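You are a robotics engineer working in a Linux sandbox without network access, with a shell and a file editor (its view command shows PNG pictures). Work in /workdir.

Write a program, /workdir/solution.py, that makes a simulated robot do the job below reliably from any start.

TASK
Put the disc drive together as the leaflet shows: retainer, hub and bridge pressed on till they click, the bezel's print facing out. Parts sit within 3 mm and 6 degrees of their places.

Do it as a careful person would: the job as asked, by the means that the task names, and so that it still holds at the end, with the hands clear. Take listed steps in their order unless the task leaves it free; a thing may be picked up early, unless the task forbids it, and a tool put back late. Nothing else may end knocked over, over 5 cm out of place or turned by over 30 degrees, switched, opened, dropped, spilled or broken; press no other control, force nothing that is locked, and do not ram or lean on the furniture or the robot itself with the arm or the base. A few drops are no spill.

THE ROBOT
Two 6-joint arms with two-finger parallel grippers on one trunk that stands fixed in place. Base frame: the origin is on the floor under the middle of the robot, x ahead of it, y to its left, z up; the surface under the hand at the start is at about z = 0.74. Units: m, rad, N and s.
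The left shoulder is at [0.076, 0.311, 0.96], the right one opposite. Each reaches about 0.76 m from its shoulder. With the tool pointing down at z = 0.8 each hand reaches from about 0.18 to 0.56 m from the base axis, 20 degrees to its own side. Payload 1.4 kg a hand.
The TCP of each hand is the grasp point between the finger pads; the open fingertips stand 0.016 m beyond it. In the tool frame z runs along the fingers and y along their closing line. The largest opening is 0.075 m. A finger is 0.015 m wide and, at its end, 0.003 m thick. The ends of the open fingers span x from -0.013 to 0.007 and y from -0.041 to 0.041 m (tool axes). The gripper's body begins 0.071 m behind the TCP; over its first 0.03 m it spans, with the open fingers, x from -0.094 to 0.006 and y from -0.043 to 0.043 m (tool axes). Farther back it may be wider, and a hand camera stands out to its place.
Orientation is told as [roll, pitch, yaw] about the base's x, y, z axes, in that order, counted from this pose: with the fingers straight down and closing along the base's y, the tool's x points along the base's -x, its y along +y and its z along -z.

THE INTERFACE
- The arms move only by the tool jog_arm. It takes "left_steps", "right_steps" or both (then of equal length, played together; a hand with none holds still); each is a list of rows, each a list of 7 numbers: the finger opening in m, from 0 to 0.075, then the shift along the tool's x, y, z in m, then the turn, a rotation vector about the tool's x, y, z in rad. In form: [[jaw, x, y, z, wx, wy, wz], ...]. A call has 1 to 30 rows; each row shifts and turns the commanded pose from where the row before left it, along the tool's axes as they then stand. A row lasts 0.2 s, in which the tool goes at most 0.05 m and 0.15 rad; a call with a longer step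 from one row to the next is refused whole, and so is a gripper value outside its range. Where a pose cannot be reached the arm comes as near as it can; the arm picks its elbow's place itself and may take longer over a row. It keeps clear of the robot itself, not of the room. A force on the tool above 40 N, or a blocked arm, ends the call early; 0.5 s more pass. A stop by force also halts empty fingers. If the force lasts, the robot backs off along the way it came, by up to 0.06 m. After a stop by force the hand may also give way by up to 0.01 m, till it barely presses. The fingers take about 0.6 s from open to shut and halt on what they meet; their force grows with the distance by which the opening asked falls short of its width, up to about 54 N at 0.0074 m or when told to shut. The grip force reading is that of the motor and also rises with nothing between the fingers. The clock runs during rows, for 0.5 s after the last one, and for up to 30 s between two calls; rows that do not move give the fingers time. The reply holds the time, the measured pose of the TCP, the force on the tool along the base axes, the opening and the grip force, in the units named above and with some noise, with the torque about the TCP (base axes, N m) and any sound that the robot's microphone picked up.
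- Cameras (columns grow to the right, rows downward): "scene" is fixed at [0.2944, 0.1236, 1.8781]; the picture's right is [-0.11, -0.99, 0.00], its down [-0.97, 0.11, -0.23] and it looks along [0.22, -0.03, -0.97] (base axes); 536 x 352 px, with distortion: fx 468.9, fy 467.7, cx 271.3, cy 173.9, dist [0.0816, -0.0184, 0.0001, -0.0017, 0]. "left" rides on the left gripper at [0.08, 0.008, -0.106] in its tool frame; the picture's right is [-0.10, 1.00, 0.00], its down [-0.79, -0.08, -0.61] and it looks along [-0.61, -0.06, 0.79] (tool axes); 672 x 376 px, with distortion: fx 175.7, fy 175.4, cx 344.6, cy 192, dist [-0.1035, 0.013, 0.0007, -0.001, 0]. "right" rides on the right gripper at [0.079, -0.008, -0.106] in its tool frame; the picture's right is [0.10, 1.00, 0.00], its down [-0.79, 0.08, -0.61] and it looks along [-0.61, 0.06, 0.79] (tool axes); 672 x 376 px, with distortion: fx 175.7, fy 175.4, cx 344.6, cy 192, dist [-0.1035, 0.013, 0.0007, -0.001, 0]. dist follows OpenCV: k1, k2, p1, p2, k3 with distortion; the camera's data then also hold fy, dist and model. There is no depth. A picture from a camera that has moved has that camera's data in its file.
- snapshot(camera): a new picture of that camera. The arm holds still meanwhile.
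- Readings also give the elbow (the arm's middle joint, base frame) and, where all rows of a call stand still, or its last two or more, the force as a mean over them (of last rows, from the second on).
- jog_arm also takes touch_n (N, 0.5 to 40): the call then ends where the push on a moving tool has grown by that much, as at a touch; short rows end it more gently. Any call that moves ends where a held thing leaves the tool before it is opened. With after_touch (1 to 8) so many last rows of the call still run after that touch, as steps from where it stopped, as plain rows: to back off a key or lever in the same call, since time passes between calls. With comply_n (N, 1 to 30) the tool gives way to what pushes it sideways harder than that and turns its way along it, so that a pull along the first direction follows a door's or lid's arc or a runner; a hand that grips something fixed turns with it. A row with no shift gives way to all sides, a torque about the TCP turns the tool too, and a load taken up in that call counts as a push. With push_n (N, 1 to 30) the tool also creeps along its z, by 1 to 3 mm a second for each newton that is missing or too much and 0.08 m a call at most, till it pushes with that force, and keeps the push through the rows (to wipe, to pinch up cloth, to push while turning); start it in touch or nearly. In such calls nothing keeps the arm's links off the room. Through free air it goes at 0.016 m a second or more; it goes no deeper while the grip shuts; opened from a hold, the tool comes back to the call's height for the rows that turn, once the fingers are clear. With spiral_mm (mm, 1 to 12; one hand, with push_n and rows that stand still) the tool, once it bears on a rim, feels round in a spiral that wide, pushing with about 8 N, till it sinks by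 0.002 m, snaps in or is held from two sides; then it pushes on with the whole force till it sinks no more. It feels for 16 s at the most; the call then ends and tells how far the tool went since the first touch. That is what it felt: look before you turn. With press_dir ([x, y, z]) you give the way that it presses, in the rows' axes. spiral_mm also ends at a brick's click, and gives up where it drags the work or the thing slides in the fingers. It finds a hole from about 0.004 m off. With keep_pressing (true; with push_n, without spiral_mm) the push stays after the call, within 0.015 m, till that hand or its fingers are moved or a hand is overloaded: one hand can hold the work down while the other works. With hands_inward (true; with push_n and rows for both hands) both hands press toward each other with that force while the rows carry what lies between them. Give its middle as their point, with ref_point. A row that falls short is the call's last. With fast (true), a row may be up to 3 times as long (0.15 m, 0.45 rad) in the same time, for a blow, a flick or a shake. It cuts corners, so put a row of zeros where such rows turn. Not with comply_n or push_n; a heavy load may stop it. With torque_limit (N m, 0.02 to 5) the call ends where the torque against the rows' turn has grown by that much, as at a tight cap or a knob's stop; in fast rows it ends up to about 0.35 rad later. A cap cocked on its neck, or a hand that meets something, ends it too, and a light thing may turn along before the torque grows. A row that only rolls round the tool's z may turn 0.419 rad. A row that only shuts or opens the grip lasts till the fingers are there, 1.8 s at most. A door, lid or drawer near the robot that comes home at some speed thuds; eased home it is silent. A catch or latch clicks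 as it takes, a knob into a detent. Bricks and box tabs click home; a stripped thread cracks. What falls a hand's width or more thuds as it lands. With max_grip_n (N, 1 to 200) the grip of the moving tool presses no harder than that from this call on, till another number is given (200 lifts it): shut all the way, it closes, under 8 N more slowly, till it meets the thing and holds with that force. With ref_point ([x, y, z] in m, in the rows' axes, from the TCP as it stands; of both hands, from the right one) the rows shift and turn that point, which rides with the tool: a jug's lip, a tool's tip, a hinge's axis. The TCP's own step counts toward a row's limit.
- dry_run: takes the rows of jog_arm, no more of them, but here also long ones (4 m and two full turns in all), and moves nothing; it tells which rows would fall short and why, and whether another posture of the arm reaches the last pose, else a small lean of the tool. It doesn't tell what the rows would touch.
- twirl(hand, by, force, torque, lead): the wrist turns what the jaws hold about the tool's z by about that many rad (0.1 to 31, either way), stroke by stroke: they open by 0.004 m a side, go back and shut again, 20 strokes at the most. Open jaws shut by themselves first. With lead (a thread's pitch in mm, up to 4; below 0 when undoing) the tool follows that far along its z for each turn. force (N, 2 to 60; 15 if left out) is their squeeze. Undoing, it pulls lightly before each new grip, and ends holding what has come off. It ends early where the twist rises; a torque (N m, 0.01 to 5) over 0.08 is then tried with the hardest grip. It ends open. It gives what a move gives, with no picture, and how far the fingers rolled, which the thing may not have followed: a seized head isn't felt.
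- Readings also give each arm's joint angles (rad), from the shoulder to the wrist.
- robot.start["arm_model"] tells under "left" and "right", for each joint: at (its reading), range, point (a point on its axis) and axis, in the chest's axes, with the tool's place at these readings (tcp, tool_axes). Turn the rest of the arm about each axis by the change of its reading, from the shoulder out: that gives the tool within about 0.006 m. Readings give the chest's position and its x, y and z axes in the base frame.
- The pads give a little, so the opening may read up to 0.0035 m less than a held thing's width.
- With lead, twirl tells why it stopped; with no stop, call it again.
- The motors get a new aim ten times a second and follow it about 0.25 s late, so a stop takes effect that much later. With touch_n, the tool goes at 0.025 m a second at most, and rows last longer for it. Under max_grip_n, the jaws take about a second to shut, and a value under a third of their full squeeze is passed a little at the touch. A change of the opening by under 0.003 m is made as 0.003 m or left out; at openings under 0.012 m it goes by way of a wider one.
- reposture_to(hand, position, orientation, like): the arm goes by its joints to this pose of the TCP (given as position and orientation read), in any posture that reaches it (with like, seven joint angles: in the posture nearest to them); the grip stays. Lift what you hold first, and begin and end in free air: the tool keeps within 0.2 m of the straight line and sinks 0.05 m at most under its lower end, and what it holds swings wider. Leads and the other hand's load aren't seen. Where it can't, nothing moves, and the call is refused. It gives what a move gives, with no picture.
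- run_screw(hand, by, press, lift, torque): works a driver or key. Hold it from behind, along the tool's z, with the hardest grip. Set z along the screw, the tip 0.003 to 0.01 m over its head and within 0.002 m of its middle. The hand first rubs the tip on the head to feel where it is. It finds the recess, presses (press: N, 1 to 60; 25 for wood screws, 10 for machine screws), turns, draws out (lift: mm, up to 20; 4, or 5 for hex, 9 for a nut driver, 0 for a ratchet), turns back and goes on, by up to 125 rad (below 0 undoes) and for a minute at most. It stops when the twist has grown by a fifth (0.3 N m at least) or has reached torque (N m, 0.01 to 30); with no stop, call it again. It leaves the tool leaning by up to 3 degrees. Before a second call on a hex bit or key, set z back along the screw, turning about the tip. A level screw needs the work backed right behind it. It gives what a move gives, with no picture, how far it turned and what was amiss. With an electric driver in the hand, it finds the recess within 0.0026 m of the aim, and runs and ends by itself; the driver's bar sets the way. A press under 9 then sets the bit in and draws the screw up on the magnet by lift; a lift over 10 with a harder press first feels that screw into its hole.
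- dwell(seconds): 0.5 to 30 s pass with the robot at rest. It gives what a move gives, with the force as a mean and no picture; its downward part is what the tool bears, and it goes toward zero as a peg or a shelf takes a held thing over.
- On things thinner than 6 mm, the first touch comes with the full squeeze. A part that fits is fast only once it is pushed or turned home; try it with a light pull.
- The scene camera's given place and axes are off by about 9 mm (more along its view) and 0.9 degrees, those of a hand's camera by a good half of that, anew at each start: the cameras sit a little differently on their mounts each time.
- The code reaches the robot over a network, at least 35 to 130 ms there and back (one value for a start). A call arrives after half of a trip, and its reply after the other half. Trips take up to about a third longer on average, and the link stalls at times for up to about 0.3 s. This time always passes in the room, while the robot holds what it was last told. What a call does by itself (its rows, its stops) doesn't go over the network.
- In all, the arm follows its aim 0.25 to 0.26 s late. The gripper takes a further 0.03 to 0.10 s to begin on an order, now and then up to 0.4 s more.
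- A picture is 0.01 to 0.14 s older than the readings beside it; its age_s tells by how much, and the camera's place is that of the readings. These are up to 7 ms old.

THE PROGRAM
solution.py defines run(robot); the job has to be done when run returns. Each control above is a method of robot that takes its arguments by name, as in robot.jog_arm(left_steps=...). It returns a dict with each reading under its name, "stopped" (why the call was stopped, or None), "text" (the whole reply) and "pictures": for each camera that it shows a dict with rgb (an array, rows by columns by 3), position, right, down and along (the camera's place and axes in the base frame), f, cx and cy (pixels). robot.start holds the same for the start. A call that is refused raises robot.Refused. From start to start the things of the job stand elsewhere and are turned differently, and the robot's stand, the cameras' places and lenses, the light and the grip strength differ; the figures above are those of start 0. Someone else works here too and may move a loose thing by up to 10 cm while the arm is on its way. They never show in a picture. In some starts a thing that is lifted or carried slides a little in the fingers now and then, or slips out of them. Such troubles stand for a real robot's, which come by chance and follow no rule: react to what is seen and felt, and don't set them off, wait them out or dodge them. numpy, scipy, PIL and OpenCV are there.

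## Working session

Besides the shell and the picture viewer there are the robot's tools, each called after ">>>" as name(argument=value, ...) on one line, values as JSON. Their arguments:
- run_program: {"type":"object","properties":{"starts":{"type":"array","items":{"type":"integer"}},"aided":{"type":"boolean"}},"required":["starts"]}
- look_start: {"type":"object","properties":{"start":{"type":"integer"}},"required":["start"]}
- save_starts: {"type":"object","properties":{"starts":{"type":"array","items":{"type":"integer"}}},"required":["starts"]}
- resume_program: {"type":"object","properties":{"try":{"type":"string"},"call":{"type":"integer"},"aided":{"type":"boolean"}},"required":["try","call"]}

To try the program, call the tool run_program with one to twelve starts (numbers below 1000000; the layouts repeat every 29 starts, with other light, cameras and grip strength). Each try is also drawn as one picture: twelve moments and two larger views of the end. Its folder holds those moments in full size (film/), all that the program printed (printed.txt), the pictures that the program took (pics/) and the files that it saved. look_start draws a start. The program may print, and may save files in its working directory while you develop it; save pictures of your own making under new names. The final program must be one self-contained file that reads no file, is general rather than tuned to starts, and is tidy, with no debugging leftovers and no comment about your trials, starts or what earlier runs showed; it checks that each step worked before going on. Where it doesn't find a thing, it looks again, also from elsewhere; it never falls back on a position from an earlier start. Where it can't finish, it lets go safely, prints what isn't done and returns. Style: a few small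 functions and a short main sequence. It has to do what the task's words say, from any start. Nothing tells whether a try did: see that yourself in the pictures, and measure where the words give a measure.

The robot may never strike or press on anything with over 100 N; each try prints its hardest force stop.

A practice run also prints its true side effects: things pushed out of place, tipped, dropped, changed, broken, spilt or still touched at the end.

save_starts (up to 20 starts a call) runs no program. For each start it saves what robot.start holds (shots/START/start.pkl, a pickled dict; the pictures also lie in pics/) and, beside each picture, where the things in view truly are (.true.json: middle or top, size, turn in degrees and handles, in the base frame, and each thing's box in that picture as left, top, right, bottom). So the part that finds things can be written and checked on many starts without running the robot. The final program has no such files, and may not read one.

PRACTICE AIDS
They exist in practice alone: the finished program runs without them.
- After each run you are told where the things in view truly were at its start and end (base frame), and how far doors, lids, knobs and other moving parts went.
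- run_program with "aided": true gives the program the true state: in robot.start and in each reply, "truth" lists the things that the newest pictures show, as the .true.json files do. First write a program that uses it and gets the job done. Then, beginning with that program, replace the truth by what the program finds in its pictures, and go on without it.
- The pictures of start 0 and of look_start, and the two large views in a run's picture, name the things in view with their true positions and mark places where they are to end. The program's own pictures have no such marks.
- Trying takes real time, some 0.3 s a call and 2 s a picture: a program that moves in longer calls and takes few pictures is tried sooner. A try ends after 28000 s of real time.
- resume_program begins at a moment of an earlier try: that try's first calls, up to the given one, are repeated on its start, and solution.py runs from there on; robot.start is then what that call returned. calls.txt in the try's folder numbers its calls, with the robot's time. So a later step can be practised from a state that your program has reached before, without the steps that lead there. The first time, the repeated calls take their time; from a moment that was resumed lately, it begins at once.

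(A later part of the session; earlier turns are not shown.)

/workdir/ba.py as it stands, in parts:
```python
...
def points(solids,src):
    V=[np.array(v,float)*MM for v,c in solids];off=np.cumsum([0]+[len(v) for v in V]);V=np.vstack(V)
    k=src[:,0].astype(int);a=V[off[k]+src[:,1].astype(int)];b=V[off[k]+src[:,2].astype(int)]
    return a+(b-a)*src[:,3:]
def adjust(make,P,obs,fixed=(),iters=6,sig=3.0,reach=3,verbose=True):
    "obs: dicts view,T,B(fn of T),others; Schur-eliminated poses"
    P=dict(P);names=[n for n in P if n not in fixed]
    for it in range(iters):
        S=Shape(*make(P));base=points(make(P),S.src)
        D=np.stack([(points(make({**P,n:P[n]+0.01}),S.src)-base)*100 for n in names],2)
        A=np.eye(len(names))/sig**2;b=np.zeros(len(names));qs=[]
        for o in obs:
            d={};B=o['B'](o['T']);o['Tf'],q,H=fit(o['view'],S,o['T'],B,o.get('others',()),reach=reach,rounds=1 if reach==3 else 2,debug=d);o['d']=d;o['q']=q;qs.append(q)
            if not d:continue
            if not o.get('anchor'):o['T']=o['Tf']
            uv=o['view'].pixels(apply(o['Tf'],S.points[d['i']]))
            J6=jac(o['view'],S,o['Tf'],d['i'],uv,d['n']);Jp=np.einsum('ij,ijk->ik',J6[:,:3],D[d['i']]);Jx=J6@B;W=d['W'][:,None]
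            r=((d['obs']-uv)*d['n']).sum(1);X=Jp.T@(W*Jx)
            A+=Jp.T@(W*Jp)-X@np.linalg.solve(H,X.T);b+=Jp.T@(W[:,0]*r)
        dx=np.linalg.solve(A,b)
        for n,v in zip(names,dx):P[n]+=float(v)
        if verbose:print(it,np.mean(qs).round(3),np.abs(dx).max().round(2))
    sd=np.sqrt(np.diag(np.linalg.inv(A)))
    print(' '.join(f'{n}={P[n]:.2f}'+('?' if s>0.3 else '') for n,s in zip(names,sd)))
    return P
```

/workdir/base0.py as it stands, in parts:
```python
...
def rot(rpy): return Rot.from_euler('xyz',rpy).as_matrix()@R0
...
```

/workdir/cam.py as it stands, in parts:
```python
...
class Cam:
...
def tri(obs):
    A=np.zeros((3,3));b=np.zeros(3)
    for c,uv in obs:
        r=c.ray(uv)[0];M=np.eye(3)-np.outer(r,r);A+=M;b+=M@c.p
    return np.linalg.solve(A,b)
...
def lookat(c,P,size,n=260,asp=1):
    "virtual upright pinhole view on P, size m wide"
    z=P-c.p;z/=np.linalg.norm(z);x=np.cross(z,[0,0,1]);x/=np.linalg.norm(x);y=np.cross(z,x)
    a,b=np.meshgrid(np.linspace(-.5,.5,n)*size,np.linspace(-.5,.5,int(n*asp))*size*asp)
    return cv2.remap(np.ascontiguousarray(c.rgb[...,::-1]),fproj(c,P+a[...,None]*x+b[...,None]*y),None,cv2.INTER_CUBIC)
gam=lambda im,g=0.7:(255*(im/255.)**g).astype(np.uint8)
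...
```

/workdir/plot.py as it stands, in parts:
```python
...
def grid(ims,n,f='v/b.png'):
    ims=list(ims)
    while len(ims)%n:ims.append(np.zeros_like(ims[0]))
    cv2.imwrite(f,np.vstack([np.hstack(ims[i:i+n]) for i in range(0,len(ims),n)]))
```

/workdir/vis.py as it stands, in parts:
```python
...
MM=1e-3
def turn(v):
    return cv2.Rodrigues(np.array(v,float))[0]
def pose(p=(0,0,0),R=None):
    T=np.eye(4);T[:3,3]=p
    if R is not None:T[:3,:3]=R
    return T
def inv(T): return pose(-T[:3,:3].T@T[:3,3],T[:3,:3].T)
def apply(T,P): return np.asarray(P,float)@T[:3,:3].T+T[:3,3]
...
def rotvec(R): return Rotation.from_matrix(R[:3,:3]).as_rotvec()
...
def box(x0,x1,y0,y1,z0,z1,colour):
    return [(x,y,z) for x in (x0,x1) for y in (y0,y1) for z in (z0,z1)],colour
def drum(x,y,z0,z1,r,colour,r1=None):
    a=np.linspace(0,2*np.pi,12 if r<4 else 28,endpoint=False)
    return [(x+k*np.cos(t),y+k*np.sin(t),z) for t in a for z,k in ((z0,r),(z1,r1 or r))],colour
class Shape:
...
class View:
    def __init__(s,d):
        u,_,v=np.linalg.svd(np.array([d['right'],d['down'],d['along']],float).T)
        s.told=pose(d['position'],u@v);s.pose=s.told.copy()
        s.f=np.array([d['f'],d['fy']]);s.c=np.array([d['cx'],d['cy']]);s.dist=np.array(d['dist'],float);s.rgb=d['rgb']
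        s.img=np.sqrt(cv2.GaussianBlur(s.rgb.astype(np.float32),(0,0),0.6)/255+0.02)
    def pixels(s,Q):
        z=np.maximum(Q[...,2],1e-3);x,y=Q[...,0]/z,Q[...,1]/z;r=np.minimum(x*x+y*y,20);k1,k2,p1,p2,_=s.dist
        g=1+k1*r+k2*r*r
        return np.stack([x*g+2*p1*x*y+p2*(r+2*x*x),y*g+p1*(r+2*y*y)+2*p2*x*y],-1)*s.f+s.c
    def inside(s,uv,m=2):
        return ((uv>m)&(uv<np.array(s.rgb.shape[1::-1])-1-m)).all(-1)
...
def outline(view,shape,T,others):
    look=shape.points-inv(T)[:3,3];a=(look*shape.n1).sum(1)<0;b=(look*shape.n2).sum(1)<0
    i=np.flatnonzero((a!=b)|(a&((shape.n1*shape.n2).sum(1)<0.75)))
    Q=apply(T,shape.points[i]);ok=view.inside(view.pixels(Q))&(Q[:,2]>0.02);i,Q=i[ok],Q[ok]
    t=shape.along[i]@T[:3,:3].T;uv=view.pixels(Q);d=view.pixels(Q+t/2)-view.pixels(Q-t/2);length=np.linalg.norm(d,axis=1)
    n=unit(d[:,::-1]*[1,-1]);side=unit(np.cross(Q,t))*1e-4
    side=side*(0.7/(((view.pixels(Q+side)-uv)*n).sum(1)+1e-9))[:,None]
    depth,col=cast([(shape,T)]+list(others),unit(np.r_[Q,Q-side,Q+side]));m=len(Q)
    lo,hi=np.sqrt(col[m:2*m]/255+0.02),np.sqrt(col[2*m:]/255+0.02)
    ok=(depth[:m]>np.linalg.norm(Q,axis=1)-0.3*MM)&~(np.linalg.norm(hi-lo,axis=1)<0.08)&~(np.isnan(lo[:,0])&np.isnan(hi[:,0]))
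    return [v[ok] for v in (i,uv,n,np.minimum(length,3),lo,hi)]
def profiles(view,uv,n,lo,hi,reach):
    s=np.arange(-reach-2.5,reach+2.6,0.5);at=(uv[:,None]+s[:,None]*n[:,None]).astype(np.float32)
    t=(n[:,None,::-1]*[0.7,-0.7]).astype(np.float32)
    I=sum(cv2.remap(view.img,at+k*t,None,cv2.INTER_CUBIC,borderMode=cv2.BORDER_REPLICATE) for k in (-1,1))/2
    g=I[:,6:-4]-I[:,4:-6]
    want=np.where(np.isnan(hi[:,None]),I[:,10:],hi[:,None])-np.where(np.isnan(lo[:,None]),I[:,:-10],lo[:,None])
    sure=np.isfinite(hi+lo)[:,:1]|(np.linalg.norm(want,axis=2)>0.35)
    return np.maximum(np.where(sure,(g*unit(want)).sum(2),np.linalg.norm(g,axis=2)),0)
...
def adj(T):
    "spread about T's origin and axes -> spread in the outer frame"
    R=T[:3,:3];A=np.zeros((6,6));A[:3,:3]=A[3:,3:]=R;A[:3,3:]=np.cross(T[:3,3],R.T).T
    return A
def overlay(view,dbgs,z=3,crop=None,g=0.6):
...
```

View /workdir/v/b.png

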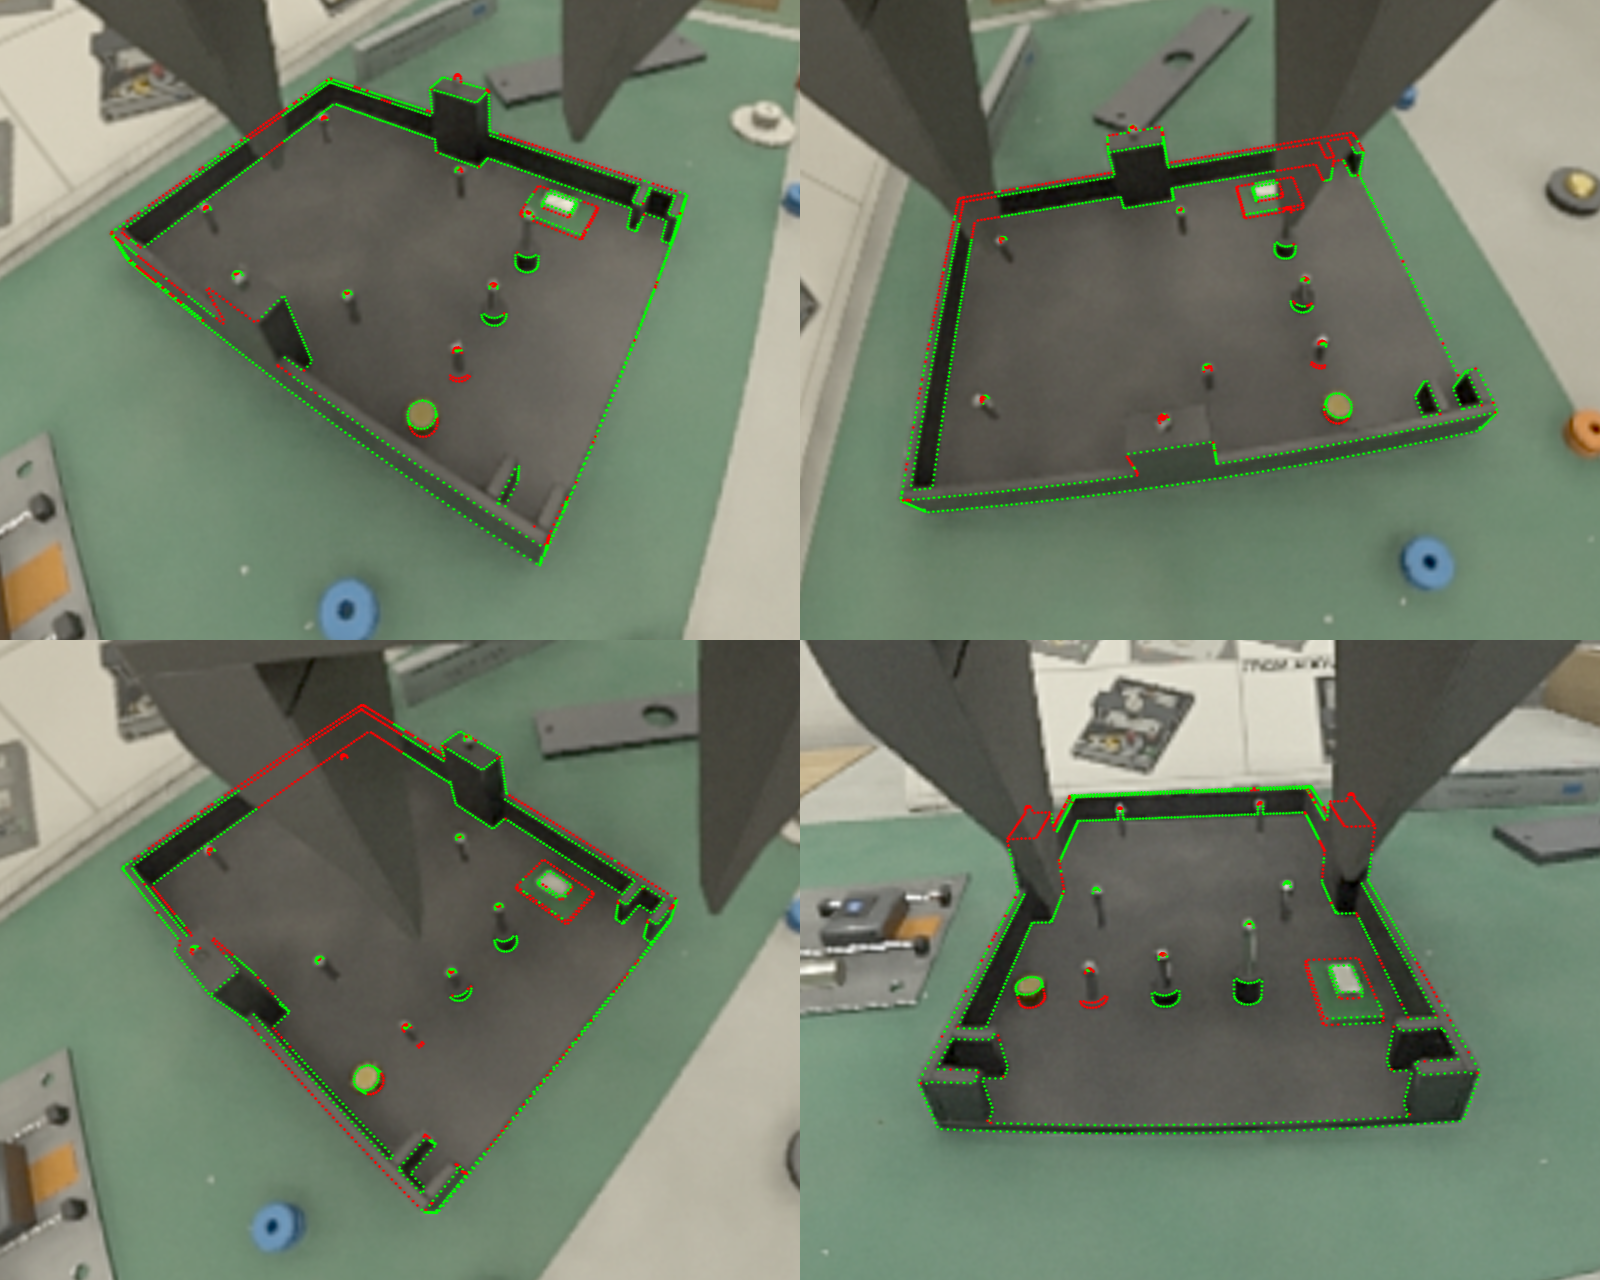

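```bash
cd /workdir; python3 - <<'E'
s=open('vis.py').read()
s=s.replace("s.img=np.sqrt(cv2.GaussianBlur(s.rgb.astype(np.float32),(0,0),0.6)/255+0.02)","s.img=cv2.GaussianBlur((s.rgb.astype(np.float32)/255)**GAMMA[0],(0,0),0.5)")
s=s.replace("MM=1e-3","MM=1e-3;GAMMA=[1.0]")
s=s.replace("lo,hi=np.sqrt(col[m:2*m]/255+0.02),np.sqrt(col[2*m:]/255+0.02)","lo,hi=col[m:2*m]/255,col[2*m:]/255")
s=s.replace("    g=I[:,6:-4]-I[:,4:-6]\n","    g=I[:,6:-4]-I[:,4:-6];I=np.maximum(I,0)**(1/GAMMA[0]);level=cv2.blur(I.mean(2),(41,1))[...,None]+0.03;g=g/level**(GAMMA[0]-0.5)/GAMMA[0]\n")
open('vis.py','w').write(s)
E
cat > t2.py <<'E'
from ba import *;from plot import *;import pickle,time
from scipy.optimize import least_squares
np.set_printoptions(precision=2,suppress=True,linewidth=150)
for gm in (1.0,2.0):
    GAMMA[0]=gm
    obs,P=pickle.load(open('fobs.pkl','rb'));P.update(cz=5,b0=4)
    for o in obs:
        o['B']=lambda T:adj(inv(T))@np.diag([.006]*3+[.02]*3);v=o['view'];v.img=cv2.GaussianBlur((v.rgb.astype(np.float32)/255)**gm,(0,0),0.5)
    P=adjust(frame,P,obs,fixed=['hy','pz','pr','px','py0','py1','gz0','gz1','gz2','pinz','pinr','b0'],iters=5,verbose=False)
    print(np.mean([o['q'] for o in obs]))
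    for X in [(-40,-10,22),(40,-10,22),(-40,78,22),(40,78,22),(-36,-56,17),(-10,-56,23),(19,-56,34),(-68,6,53),(68,6,53)]:
        X=np.array(X)*MM
        for it in range(2):
            L=[]
            for o in obs:
                v=o['view'];uv=v.pixels(apply(o['T'],X))
                if not v.inside(uv,6):continue
                g=v.rgb.mean(2).astype(np.float32);g=cv2.GaussianBlur(g,(0,0),1)-cv2.GaussianBlur(g,(0,0),2.5)
                a=np.arange(-2.5,2.6,0.1,dtype=np.float32);m=np.dstack(np.meshgrid(a,a))+uv.astype(np.float32);p=cv2.remap(g,m,None,cv2.INTER_LANCZOS4)
                if p.max()<7:continue
                w=np.maximum(p-0.7*p.max(),0);L.append((o,(m*w[...,None]).sum((0,1))/w.sum()))
            r=least_squares(lambda x:np.concatenate([o['view'].pixels(apply(o['T'],x*MM))-u for o,u in L]),X/MM,loss='soft_l1',f_scale=0.3);X=r.x*MM
        print(r.x,len(L),np.median(np.abs(r.fun)).round(2)*1.48)
E
python3 t2.py
```

```text
Traceback (most recent call last):
  File "/workdir/t2.py", line 9, in <module>
    P=adjust(frame,P,obs,fixed=['hy','pz','pr','px','py0','py1','gz0','gz1','gz2','pinz','pinr','b0'],iters=5,verbose=False)
  File "/workdir/ba.py", line 14, in adjust
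    d={};B=o['B'](o['T']);o['Tf'],q,H=fit(o['view'],S,o['T'],B,o.get('others',()),reach=reach,rounds=1 if reach==3 else 2,debug=d);o['d']=d;o['q']=q;qs.append(q)
                                      ~~~^^^^^^^^^^^^^^^^^^^^^^^^^^^^^^^^^^^^^^^^^^^^^^^^^^^^^^^^^^^^^^^^^^^^^^^^^^^^^^^^^^^^^^^^^
  File "/workdir/vis.py", line 96, in fit
    g=profiles(view,uv,n,lo,hi,R);Jm=jac(view,shape,T,i,uv,n)@B;at,strength=peaks(g,R);dx=np.zeros(k)
  File "/workdir/vis.py", line 75, in profiles
    g=I[:,6:-4]-I[:,4:-6];I=np.maximum(I,0)**(1/GAMMA[0]);level=cv2.blur(I.mean(2),(41,1))[...,None]+0.03;g=g/level**(GAMMA[0]-0.5)/GAMMA[0]
                                                                                                            ~^~~~~~~~~~~~~~~~~~~~~~
ValueError: operands could not be broadcast together with shapes (1517,13,3) (1517,23,1) 
```

```bash
cd /workdir; sed -i 's/(41,1))\[...,None\]/(41,1))[:,5:-5,None]/' vis.py; python3 t2.py
```

```text
hx=74.71 floor=3.74 wall=20.78 ix=71.23 iy=103.70 tx=62.36 ty0=-7.87 ty1=19.41 tz=45.86 pinx=68.06 piny=5.82 sx=58.29 sy0=-102.89 sy1=-91.46 sy2=-87.44 sz=21.05 gy=-56.15 g0=-36.09 g1=-9.86 g2=19.11 b1=9.52 b2=14.18 br=4.96 mx=-58.58 my=-56.20 mz=10.25 mr=4.49 cx0=43.18 cx1=62.97 cy0=-71.09 cy1=-41.19 cz=5.06 wx0=49.84 wx1=57.07 wy0=-62.78 wy1=-49.39 wz=9.70
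0.6747612693109157
[-40.08  -9.98  20.94] 22 0.19240000000000002
[ 40.18 -10.01  20.85] 23 0.2812
[-40.03  80.45  21.  ] 20 0.2368
[40.39 80.56 20.67] 21 0.2516
[-35.94 -56.31  18.67] 22 0.31079999999999997
[ -9.88 -56.31  23.66] 23 0.19240000000000002
[ 19.08 -56.37  34.66] 22 0.2516
[-68.33   5.9   52.1 ] 15 0.5032
[68.18  5.96 52.58] 16 0.6512
hx=74.62 floor=3.58 wall=21.77 ix=71.30 iy=103.93 tx=62.32 ty0=-7.97 ty1=19.65 tz=46.72 pinx=68.09 piny=5.94 sx=58.19 sy0=-103.05 sy1=-91.23 sy2=-87.51 sz=21.55 gy=-56.02 g0=-36.07 g1=-9.85 g2=19.11 b1=10.31 b2=15.14 br=5.04 mx=-58.53 my=-56.10 mz=10.68 mr=4.23 cx0=43.40 cx1=62.83 cy0=-70.82 cy1=-41.19 cz=5.24 wx0=50.11 wx1=56.76 wy0=-62.43 wy1=-49.54 wz=10.09
0.651668035274656
[-40.04  -9.9   21.33] 22 0.222
[40.19 -9.93 21.23] 23 0.296
[-39.97  80.57  21.32] 20 0.2368
[40.44 80.71 21.01] 21 0.296
[-35.93 -56.23  19.08] 22 0.296
[ -9.85 -56.2   24.01] 23 0.222
[ 19.08 -56.27  35.08] 22 0.2516
[-68.21   6.05  52.52] 15 0.5032
[68.08  6.1  52.9 ] 15 0.6512
```

```bash
cd /workdir; python3 -c "
from plot import *;from cam import *;import pickle
st,log=pickle.load(open('runs/007_start15/log.pkl','rb'))
ims=[]
for i in [10,4,8]:
    l=log[i];print(l[2]['left_grip_width'],l[2]['left_gripper_force']);ims.append(cv2.resize(gam(l[3]['pictures'][l[1]]['rgb'][::-1,::-1,::-1],0.55)[:240,160:460],(520,416),interpolation=cv2.INTER_CUBIC))
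for s in [1,9,10,13,0,14]:
    d=pickle.load(open(f'shots/{s}/start.pkl','rb'));c=Cam(d['pictures']['scene'])
    ims.append(gam(lookat(c,np.array(d['left_position'])+[0,0,0.07],0.26,520,0.8),0.55))
grid(ims,3)
"
```

```text
0.075 0.1
0.02 0.0
0.0 45.9
```

View /workdir/v/b.png

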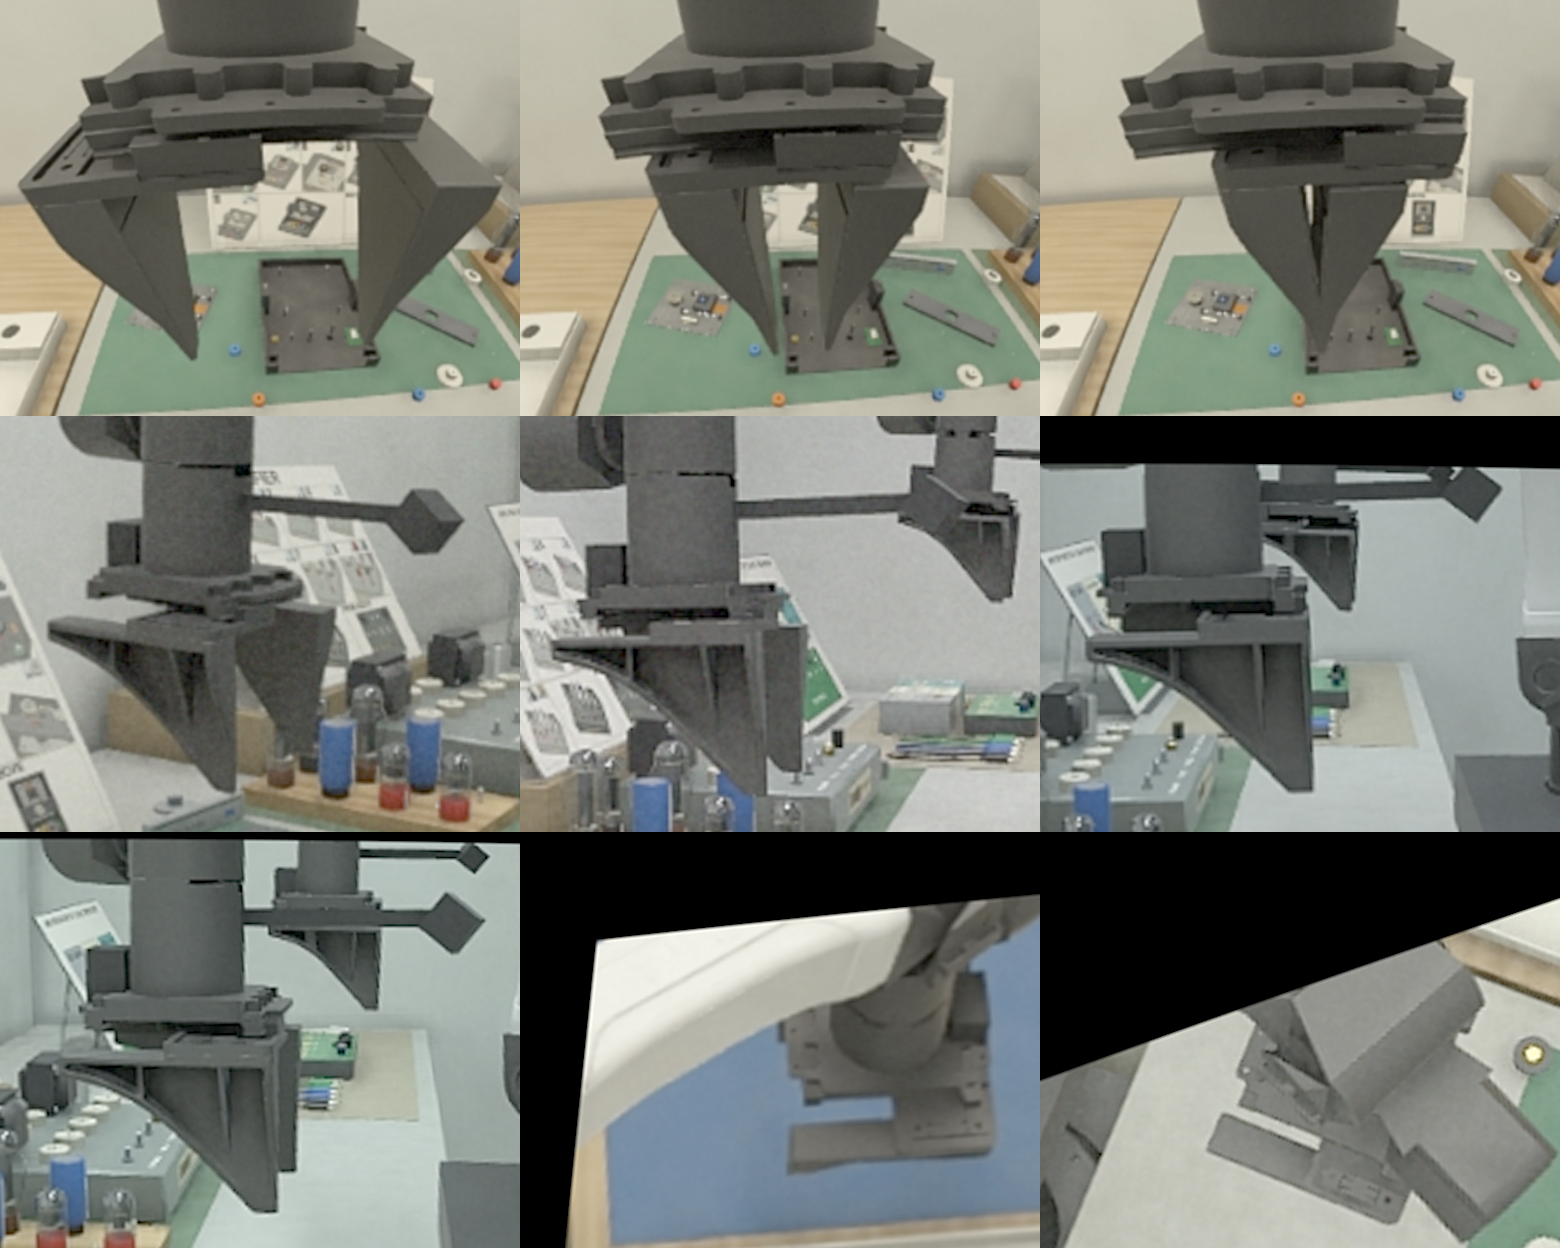

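```bash
cd /workdir; cat > t3.py <<'E'
from cam import *;from kin import *;import pickle,copy
from plot import *
np.set_printoptions(precision=1,suppress=True,linewidth=150)
st,log=pickle.load(open('runs/007_start15/log.pkl','rb'))
def toolcam(l):
    c=Cam(l[3]['pictures'][l[1]]);R=rot(l[2][l[1]+'_orientation']);p=np.array(l[2][l[1]+'_position']);c.p=R.T@(c.p-p);c.R=R.T@c.R;return c
for side in ['left','right']:
    cs=[toolcam(l) for l in log if l[1]==side];print(np.mean([c.p for c in cs],0)*1e3,np.std([c.p for c in cs],0)*1e3,Rot.from_matrix([c.R for c in cs]).mean().as_rotvec().round(4).tolist())
c=toolcam(log[10])
f=lambda u,v:(671-(160+(u+.5)/1.7333-.5),375-((v+.5)/1.7333-.5))
def t(k,obs):
    o=[]
    for w,uv in obs:
        d=copy.copy(c);d.p=c.p-[0,k*w/2e3,0];o.append((d,f(*uv)))
    return tri(o)*1e3
print('tipL',t(1,[(75,(194,359)),(20,(254,354))]),'tipR',t(-1,[(75,(368,343)),(20,(308,349))]))
print('topL',t(1,[(75,(20,185)),(20,(125,175)),(0,(171,172))]),'topR',t(-1,[(75,(501,185)),(20,(407,185)),(0,(365,183))]))
print('innerR',t(-1,[(75,(438,187)),(20,(330,187)),(0,(288,187))]))
print('kneeL',t(1,[(75,(56,250)),(20,(153,244)),(0,(194,240))]))
ims=[cv2.resize(gam(log[i][3]['pictures'][log[i][1]]['rgb'][::-1,::-1,::-1],0.5)[:220,x:x+320],None,fx=5,fy=3,interpolation=cv2.INTER_CUBIC) for i,x in [(34,150)]]
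im=cv2.resize(gam(log[36][3]['pictures']['left']['rgb'][::-1,::-1,::-1],0.5)[:220,150:470],None,fx=4,fy=4,interpolation=cv2.INTER_CUBIC)
cv2.imwrite('v/b.png',im)
E
python3 t3.py
```

```text
[  79.4    7.9 -106.3] [0.5 0.3 0.7] [-0.4969, -0.5479, 1.6014]
[  79.3   -8.5 -106.1] [0.3 0.2 0.2] [-0.5348, -0.4843, 1.4153]
tipL [ 6.6  6.8 13.6] tipR [8.8 2.4 9.1]
topL [  8.2  29.  -73.6] topR [ 11.7 -17.7 -68.9]
innerR [ 13.    1.6 -69.4]
kneeL [ 13.6  26.7 -57.2]
```

View /workdir/v/b.png

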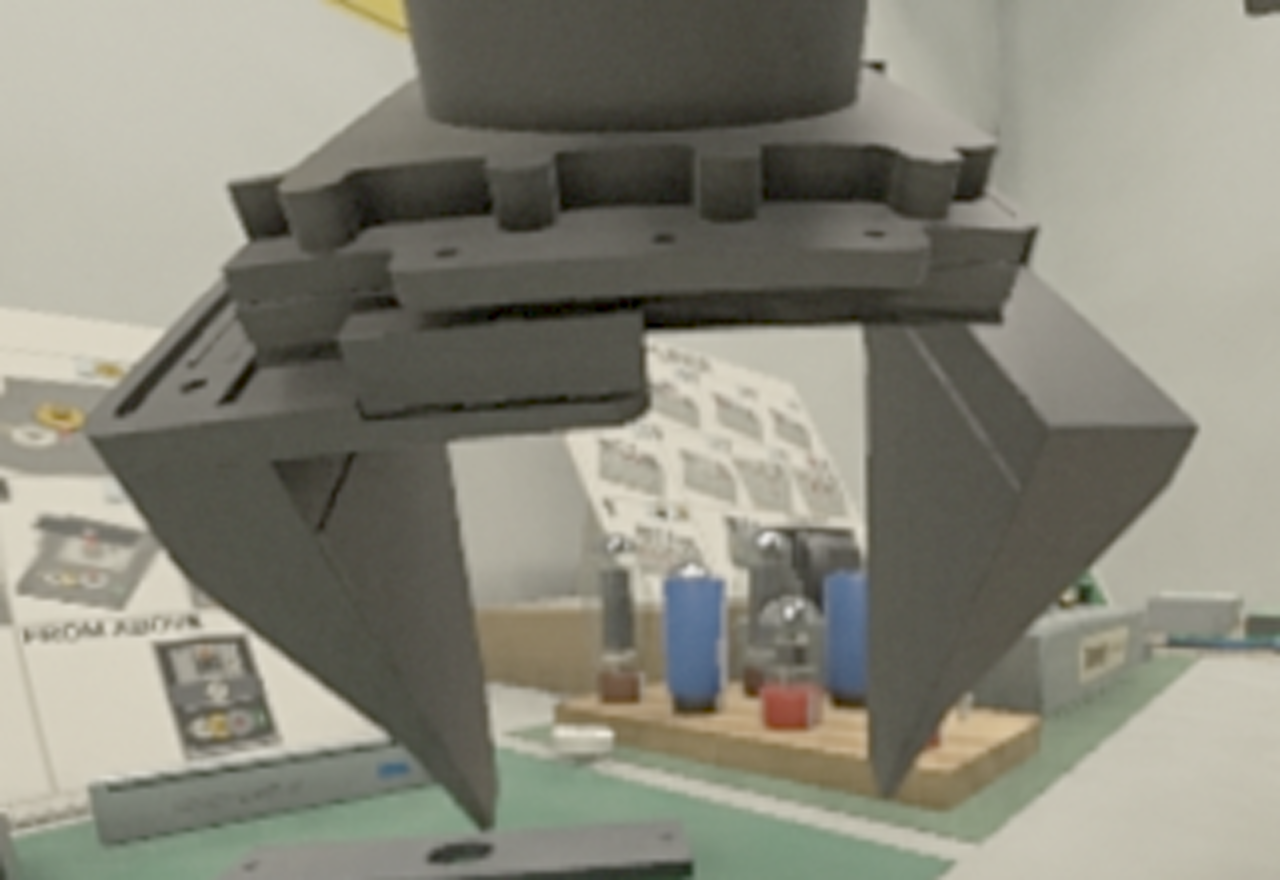

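```bash
cd /workdir; python3 - <<'E'
s=open('ba.py').read()
s=s.replace("""        S=Shape(*make(P));base=points(make(P),S.src)
        D=np.stack([(points(make({**P,n:P[n]+0.01}),S.src)-base)*100 for n in names],2)
""","""        SD={}
        for key in set(o.get('key',()) for o in obs):
            S=Shape(*make(P,*key));base=points(make(P,*key),S.src)
            SD[key]=S,np.stack([(points(make({**P,n:P[n]+0.01},*key),S.src)-base)*100 for n in names],2)
""").replace("            d={};B=","            S,D=SD[o.get('key',())];d={};B=")
s=s.replace("b+=Jp.T@(W[:,0]*r)","b+=Jp.T@(W[:,0]*r)")
open('ba.py','w').write(s)
E
cat >> models.py <<'E'
DARK=(45,45,45)
GP=dict(tx=7,tz=16,ty=2.5,ti=0,fx=-8,kx=7,ky=21,kz=-55,ox=7,oy=23.5,oz=-71,iy=3,hx=-48,hz=-36,hy=1.5,ey=3,ex=-80,
        taby=-33,tabz=-67,cary=-5,carz=-79,carx=4,ry=41,rx=-6,rz0=-73,rz1=-86,cr=28.5,cx=-44)
def gripper(p,jaw):
    g=type('P',(),p);s=[]
    for k in (-1,1):
        f=lambda *v:([(x,k*(y+jaw/2),z) for x,y,z in v],DARK)
        s+=[f((g.tx,g.ti,g.tz),(g.tx,g.ty,g.tz),(g.fx,g.ti,g.tz),(g.fx,g.ty,g.tz),(g.kx,g.ky,g.kz),(g.ox,g.oy,g.oz),(g.ox,g.iy,g.oz),(g.hx,g.hy,g.hz),(g.hx,14,g.hz),(g.hx,g.iy,g.oz),(g.hx,g.oy,g.oz)),
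            f((g.hx,g.hy,g.hz),(g.hx,14,g.hz),(g.hx,g.iy,g.oz),(g.hx,g.oy,g.oz),(g.ex,g.ey,-62),(g.ex,g.oy-1,-62),(-94,g.iy,g.oz),(-94,g.oy,g.oz))]
    s+=[box(-25,g.ox,jaw/2+g.taby,jaw/2+5,g.oz,g.tabz,DARK),box(-22,g.carx,jaw/2+g.taby,jaw/2+g.cary,g.carz,g.oz,DARK),box(-80,g.rx,-g.ry,g.ry,g.rz1,g.rz0,DARK),
        box(-80,-14,-35,35,-93,g.rz1,DARK),drum(g.cx,0,-170,-93,g.cr,DARK)]
    return s
MOUNT={'left':pose((.0795,.008,-.106),turn([-0.4969,-0.5479,1.6014])),'right':pose((.0795,-.008,-.106),turn([-0.5348,-0.4843,1.4153]))}
E
cat > t4.py <<'E'
from ba import *;from plot import *;import pickle,time
from kin import rot
np.set_printoptions(precision=2,suppress=True,linewidth=150)
obs=[];Bf=lambda T:adj(inv(T))@np.diag([.003]*3+[.006]*3)
M={'left':[],'right':[]}
def add(d,side,jaw,tag):
    v=View(d);T0=inv(MOUNT[side]);obs.append(dict(view=v,T=T0,B=Bf,key=(jaw,),anchor=True,side=side,tag=tag))
for s in range(40):
    d=pickle.load(open(f'shots/{s}/start.pkl','rb'))
    for side in MOUNT:
        add(d['pictures'][side],side,75,s);m=inv(pose(d[side+'_position'],rot(d[side+'_orientation'])))@obs[-1]['view'].told;M[side].append(np.r_[m[:3,3],rotvec(m)]*1e3)
for side in M:print(np.mean(M[side],0),np.std(M[side],0))
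for run in ['007_start15','007_start19']:
    st,log=pickle.load(open(f'runs/{run}/log.pkl','rb'))
    for l in log[:12]:add(l[3]['pictures'][l[1]],l[1],round(l[2][l[1]+'_grip_width']*1e3),run)
P=adjust(gripper,GP,obs,fixed=['tz','hz','cary','carz'],iters=7,reach=24)
pickle.dump(P,open('gp.pkl','wb'))
X=np.array([o['d']['x'] for o in obs]);print(X[:80].mean(0),X[:80].std(0));print(np.sort([o['q'] for o in obs]))
for o in sorted(obs[80:],key=lambda o:(o['tag'],o['side'])):print(o['tag'],o['side'],o['key'],o['d']['x']*[3,3,3,6,6,6],o['Tf'][:3,3]*1e3,round(o['q'],2))
grid([overlay(obs[i]['view'],[obs[i]['d']],2,(700,500)) for i in (10,11,84,85)],2)
E
python3 t4.py
```

```text
[  79.5     7.75 -106.62 -496.71 -547.51 1601.51] [0.21 0.25 0.16 1.37 1.01 1.05]
[  79.52   -7.84 -106.53 -533.6  -483.92 1415.23] [0.65 0.71 0.29 1.25 1.17 1.07]
0 0.369 1.67
1 0.378 1.65
2 0.393 0.88
3 0.414 1.08
4 0.432 0.9
5 0.439 1.19
6 0.447 1.23
tx=5.35 ty=1.62 ti=0.83 fx=-7.11 kx=9.88 ky=22.63 kz=-57.66 ox=7.51 oy=24.23 oz=-69.27 iy=4.07 hx=-45.83 hy=2.12 ey=3.27? ex=-79.95? taby=-32.80 tabz=-64.79 carx=6.48? ry=41.50 rx=-5.27 rz0=-71.20 rz1=-84.75 cr=28.71 cx=-42.67
[-0.08 -0.21  1.47 -0.18 -0.44 -0.22] [1.05 1.05 1.53 1.05 0.89 1.27]
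[0.32 0.34 0.34 0.34 0.35 0.36 0.36 0.38 0.39 0.39 0.39 0.39 0.39 0.4  0.4  0.4  0.4  0.41 0.41 0.41 0.42 0.42 0.42 0.42 0.42 0.42 0.42 0.42 0.43
 0.43 0.43 0.43 0.43 0.43 0.43 0.43 0.43 0.44 0.44 0.44 0.44 0.44 0.44 0.44 0.44 0.44 0.44 0.45 0.45 0.45 0.45 0.45 0.45 0.45 0.46 0.46 0.46 0.46
 0.46 0.46 0.46 0.46 0.46 0.46 0.46 0.46 0.46 0.47 0.47 0.47 0.47 0.47 0.47 0.47 0.47 0.47 0.47 0.48 0.48 0.48 0.48 0.48 0.49 0.49 0.49 0.49 0.49
 0.49 0.49 0.49 0.49 0.49 0.5  0.5  0.5  0.5  0.5  0.5  0.51 0.51 0.51 0.52 0.53 0.55]
007_start15 left (60,) [  7.29  -2.67   0.7   -9.88 -14.31  12.55] [  5.19  -3.14 133.44] 0.46
007_start15 left (40,) [  6.31  -2.88   1.07 -13.67 -10.3    3.09] [  4.73  -2.85 133.82] 0.49
007_start15 left (20,) [  5.39  -3.26   1.24 -16.56  -6.16  -3.66] [  4.35  -2.84 133.99] 0.43
007_start15 left (12,) [ 3.74 -0.45  2.4  -9.48  9.45  1.32] [  4.78  -0.97 135.15] 0.39
007_start15 left (0,) [ 4.25 -1.29  1.24 -5.75  7.37 -2.41] [  5.    -2.3  133.98] 0.32
007_start15 left (75,) [ 5.95 -2.44  0.46 -7.35 -3.37  9.75] [  5.3   -3.25 133.2 ] 0.41
007_start15 right (60,) [ -6.71  -8.53   3.16  -5.41   5.   -11.64] [ -5.91  -9.67 135.9 ] 0.43
007_start15 right (40,) [-4.77 -5.92 -0.25  0.06 -4.22  4.63] [ -5.17  -7.78 132.48] 0.47
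007_start15 right (20,) [-4.02 -6.12  0.6  -7.21 -9.57  5.09] [ -5.12  -7.02 133.34] 0.42
007_start15 right (12,) [ -5.51  -9.38   3.72 -15.95  -0.46  -1.89] [ -5.42  -9.12 136.48] 0.49
007_start15 right (0,) [-5.85 -4.26  4.24  4.89 -4.21  4.7 ] [ -6.24  -6.76 136.96] 0.34
007_start15 right (75,) [-4.37 -6.89  0.64  0.93 -7.01  2.53] [ -5.13  -8.87 133.37] 0.43
007_start19 left (60,) [ -4.7   -2.15   2.13  -9.56 -16.57   3.07] [ -7.11  -2.66 134.88] 0.39
007_start19 left (40,) [ -4.16  -2.34   2.29 -10.4  -22.75   3.2 ] [ -7.4   -2.73 135.03] 0.46
007_start19 left (20,) [ -6.87  -2.46   2.94 -13.72  -9.1  -14.92] [ -8.32  -2.42 135.69] 0.44
007_start19 left (12,) [ -6.57  -2.21   2.28 -10.1   -6.78 -10.  ] [ -7.71  -2.64 135.02] 0.39
007_start19 left (0,) [-4.46  3.12  2.88 11.85 -8.63  3.63] [ -5.82  -0.23 135.59] 0.35
007_start19 left (75,) [ -5.76  -1.56  -0.57 -18.79 -11.76  -3.29] [ -7.55  -0.84 132.19] 0.47
007_start19 right (60,) [-0.9  -3.04  3.71 -3.67 -3.64  3.01] [ -1.22  -4.41 136.44] 0.46
007_start19 right (40,) [-2.34 -2.5   4.05  1.17  5.16 -2.98] [ -1.5   -4.51 136.77] 0.44
007_start19 right (20,) [-1.35 -2.71  5.07 -6.22 -1.53  1.02] [ -1.39  -3.73 137.81] 0.47
007_start19 right (12,) [-1.88 -2.62  4.46 -2.83  2.03 -1.15] [ -1.45  -4.1  137.19] 0.42
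007_start19 right (0,) [  1.07  -1.23   7.57  -0.21 -10.94   7.01] [ -0.21  -3.05 140.3 ] 0.34
007_start19 right (75,) [-0.35 -2.63  3.02  3.52 -6.87  4.81] [ -1.09  -4.95 135.74] 0.49
```

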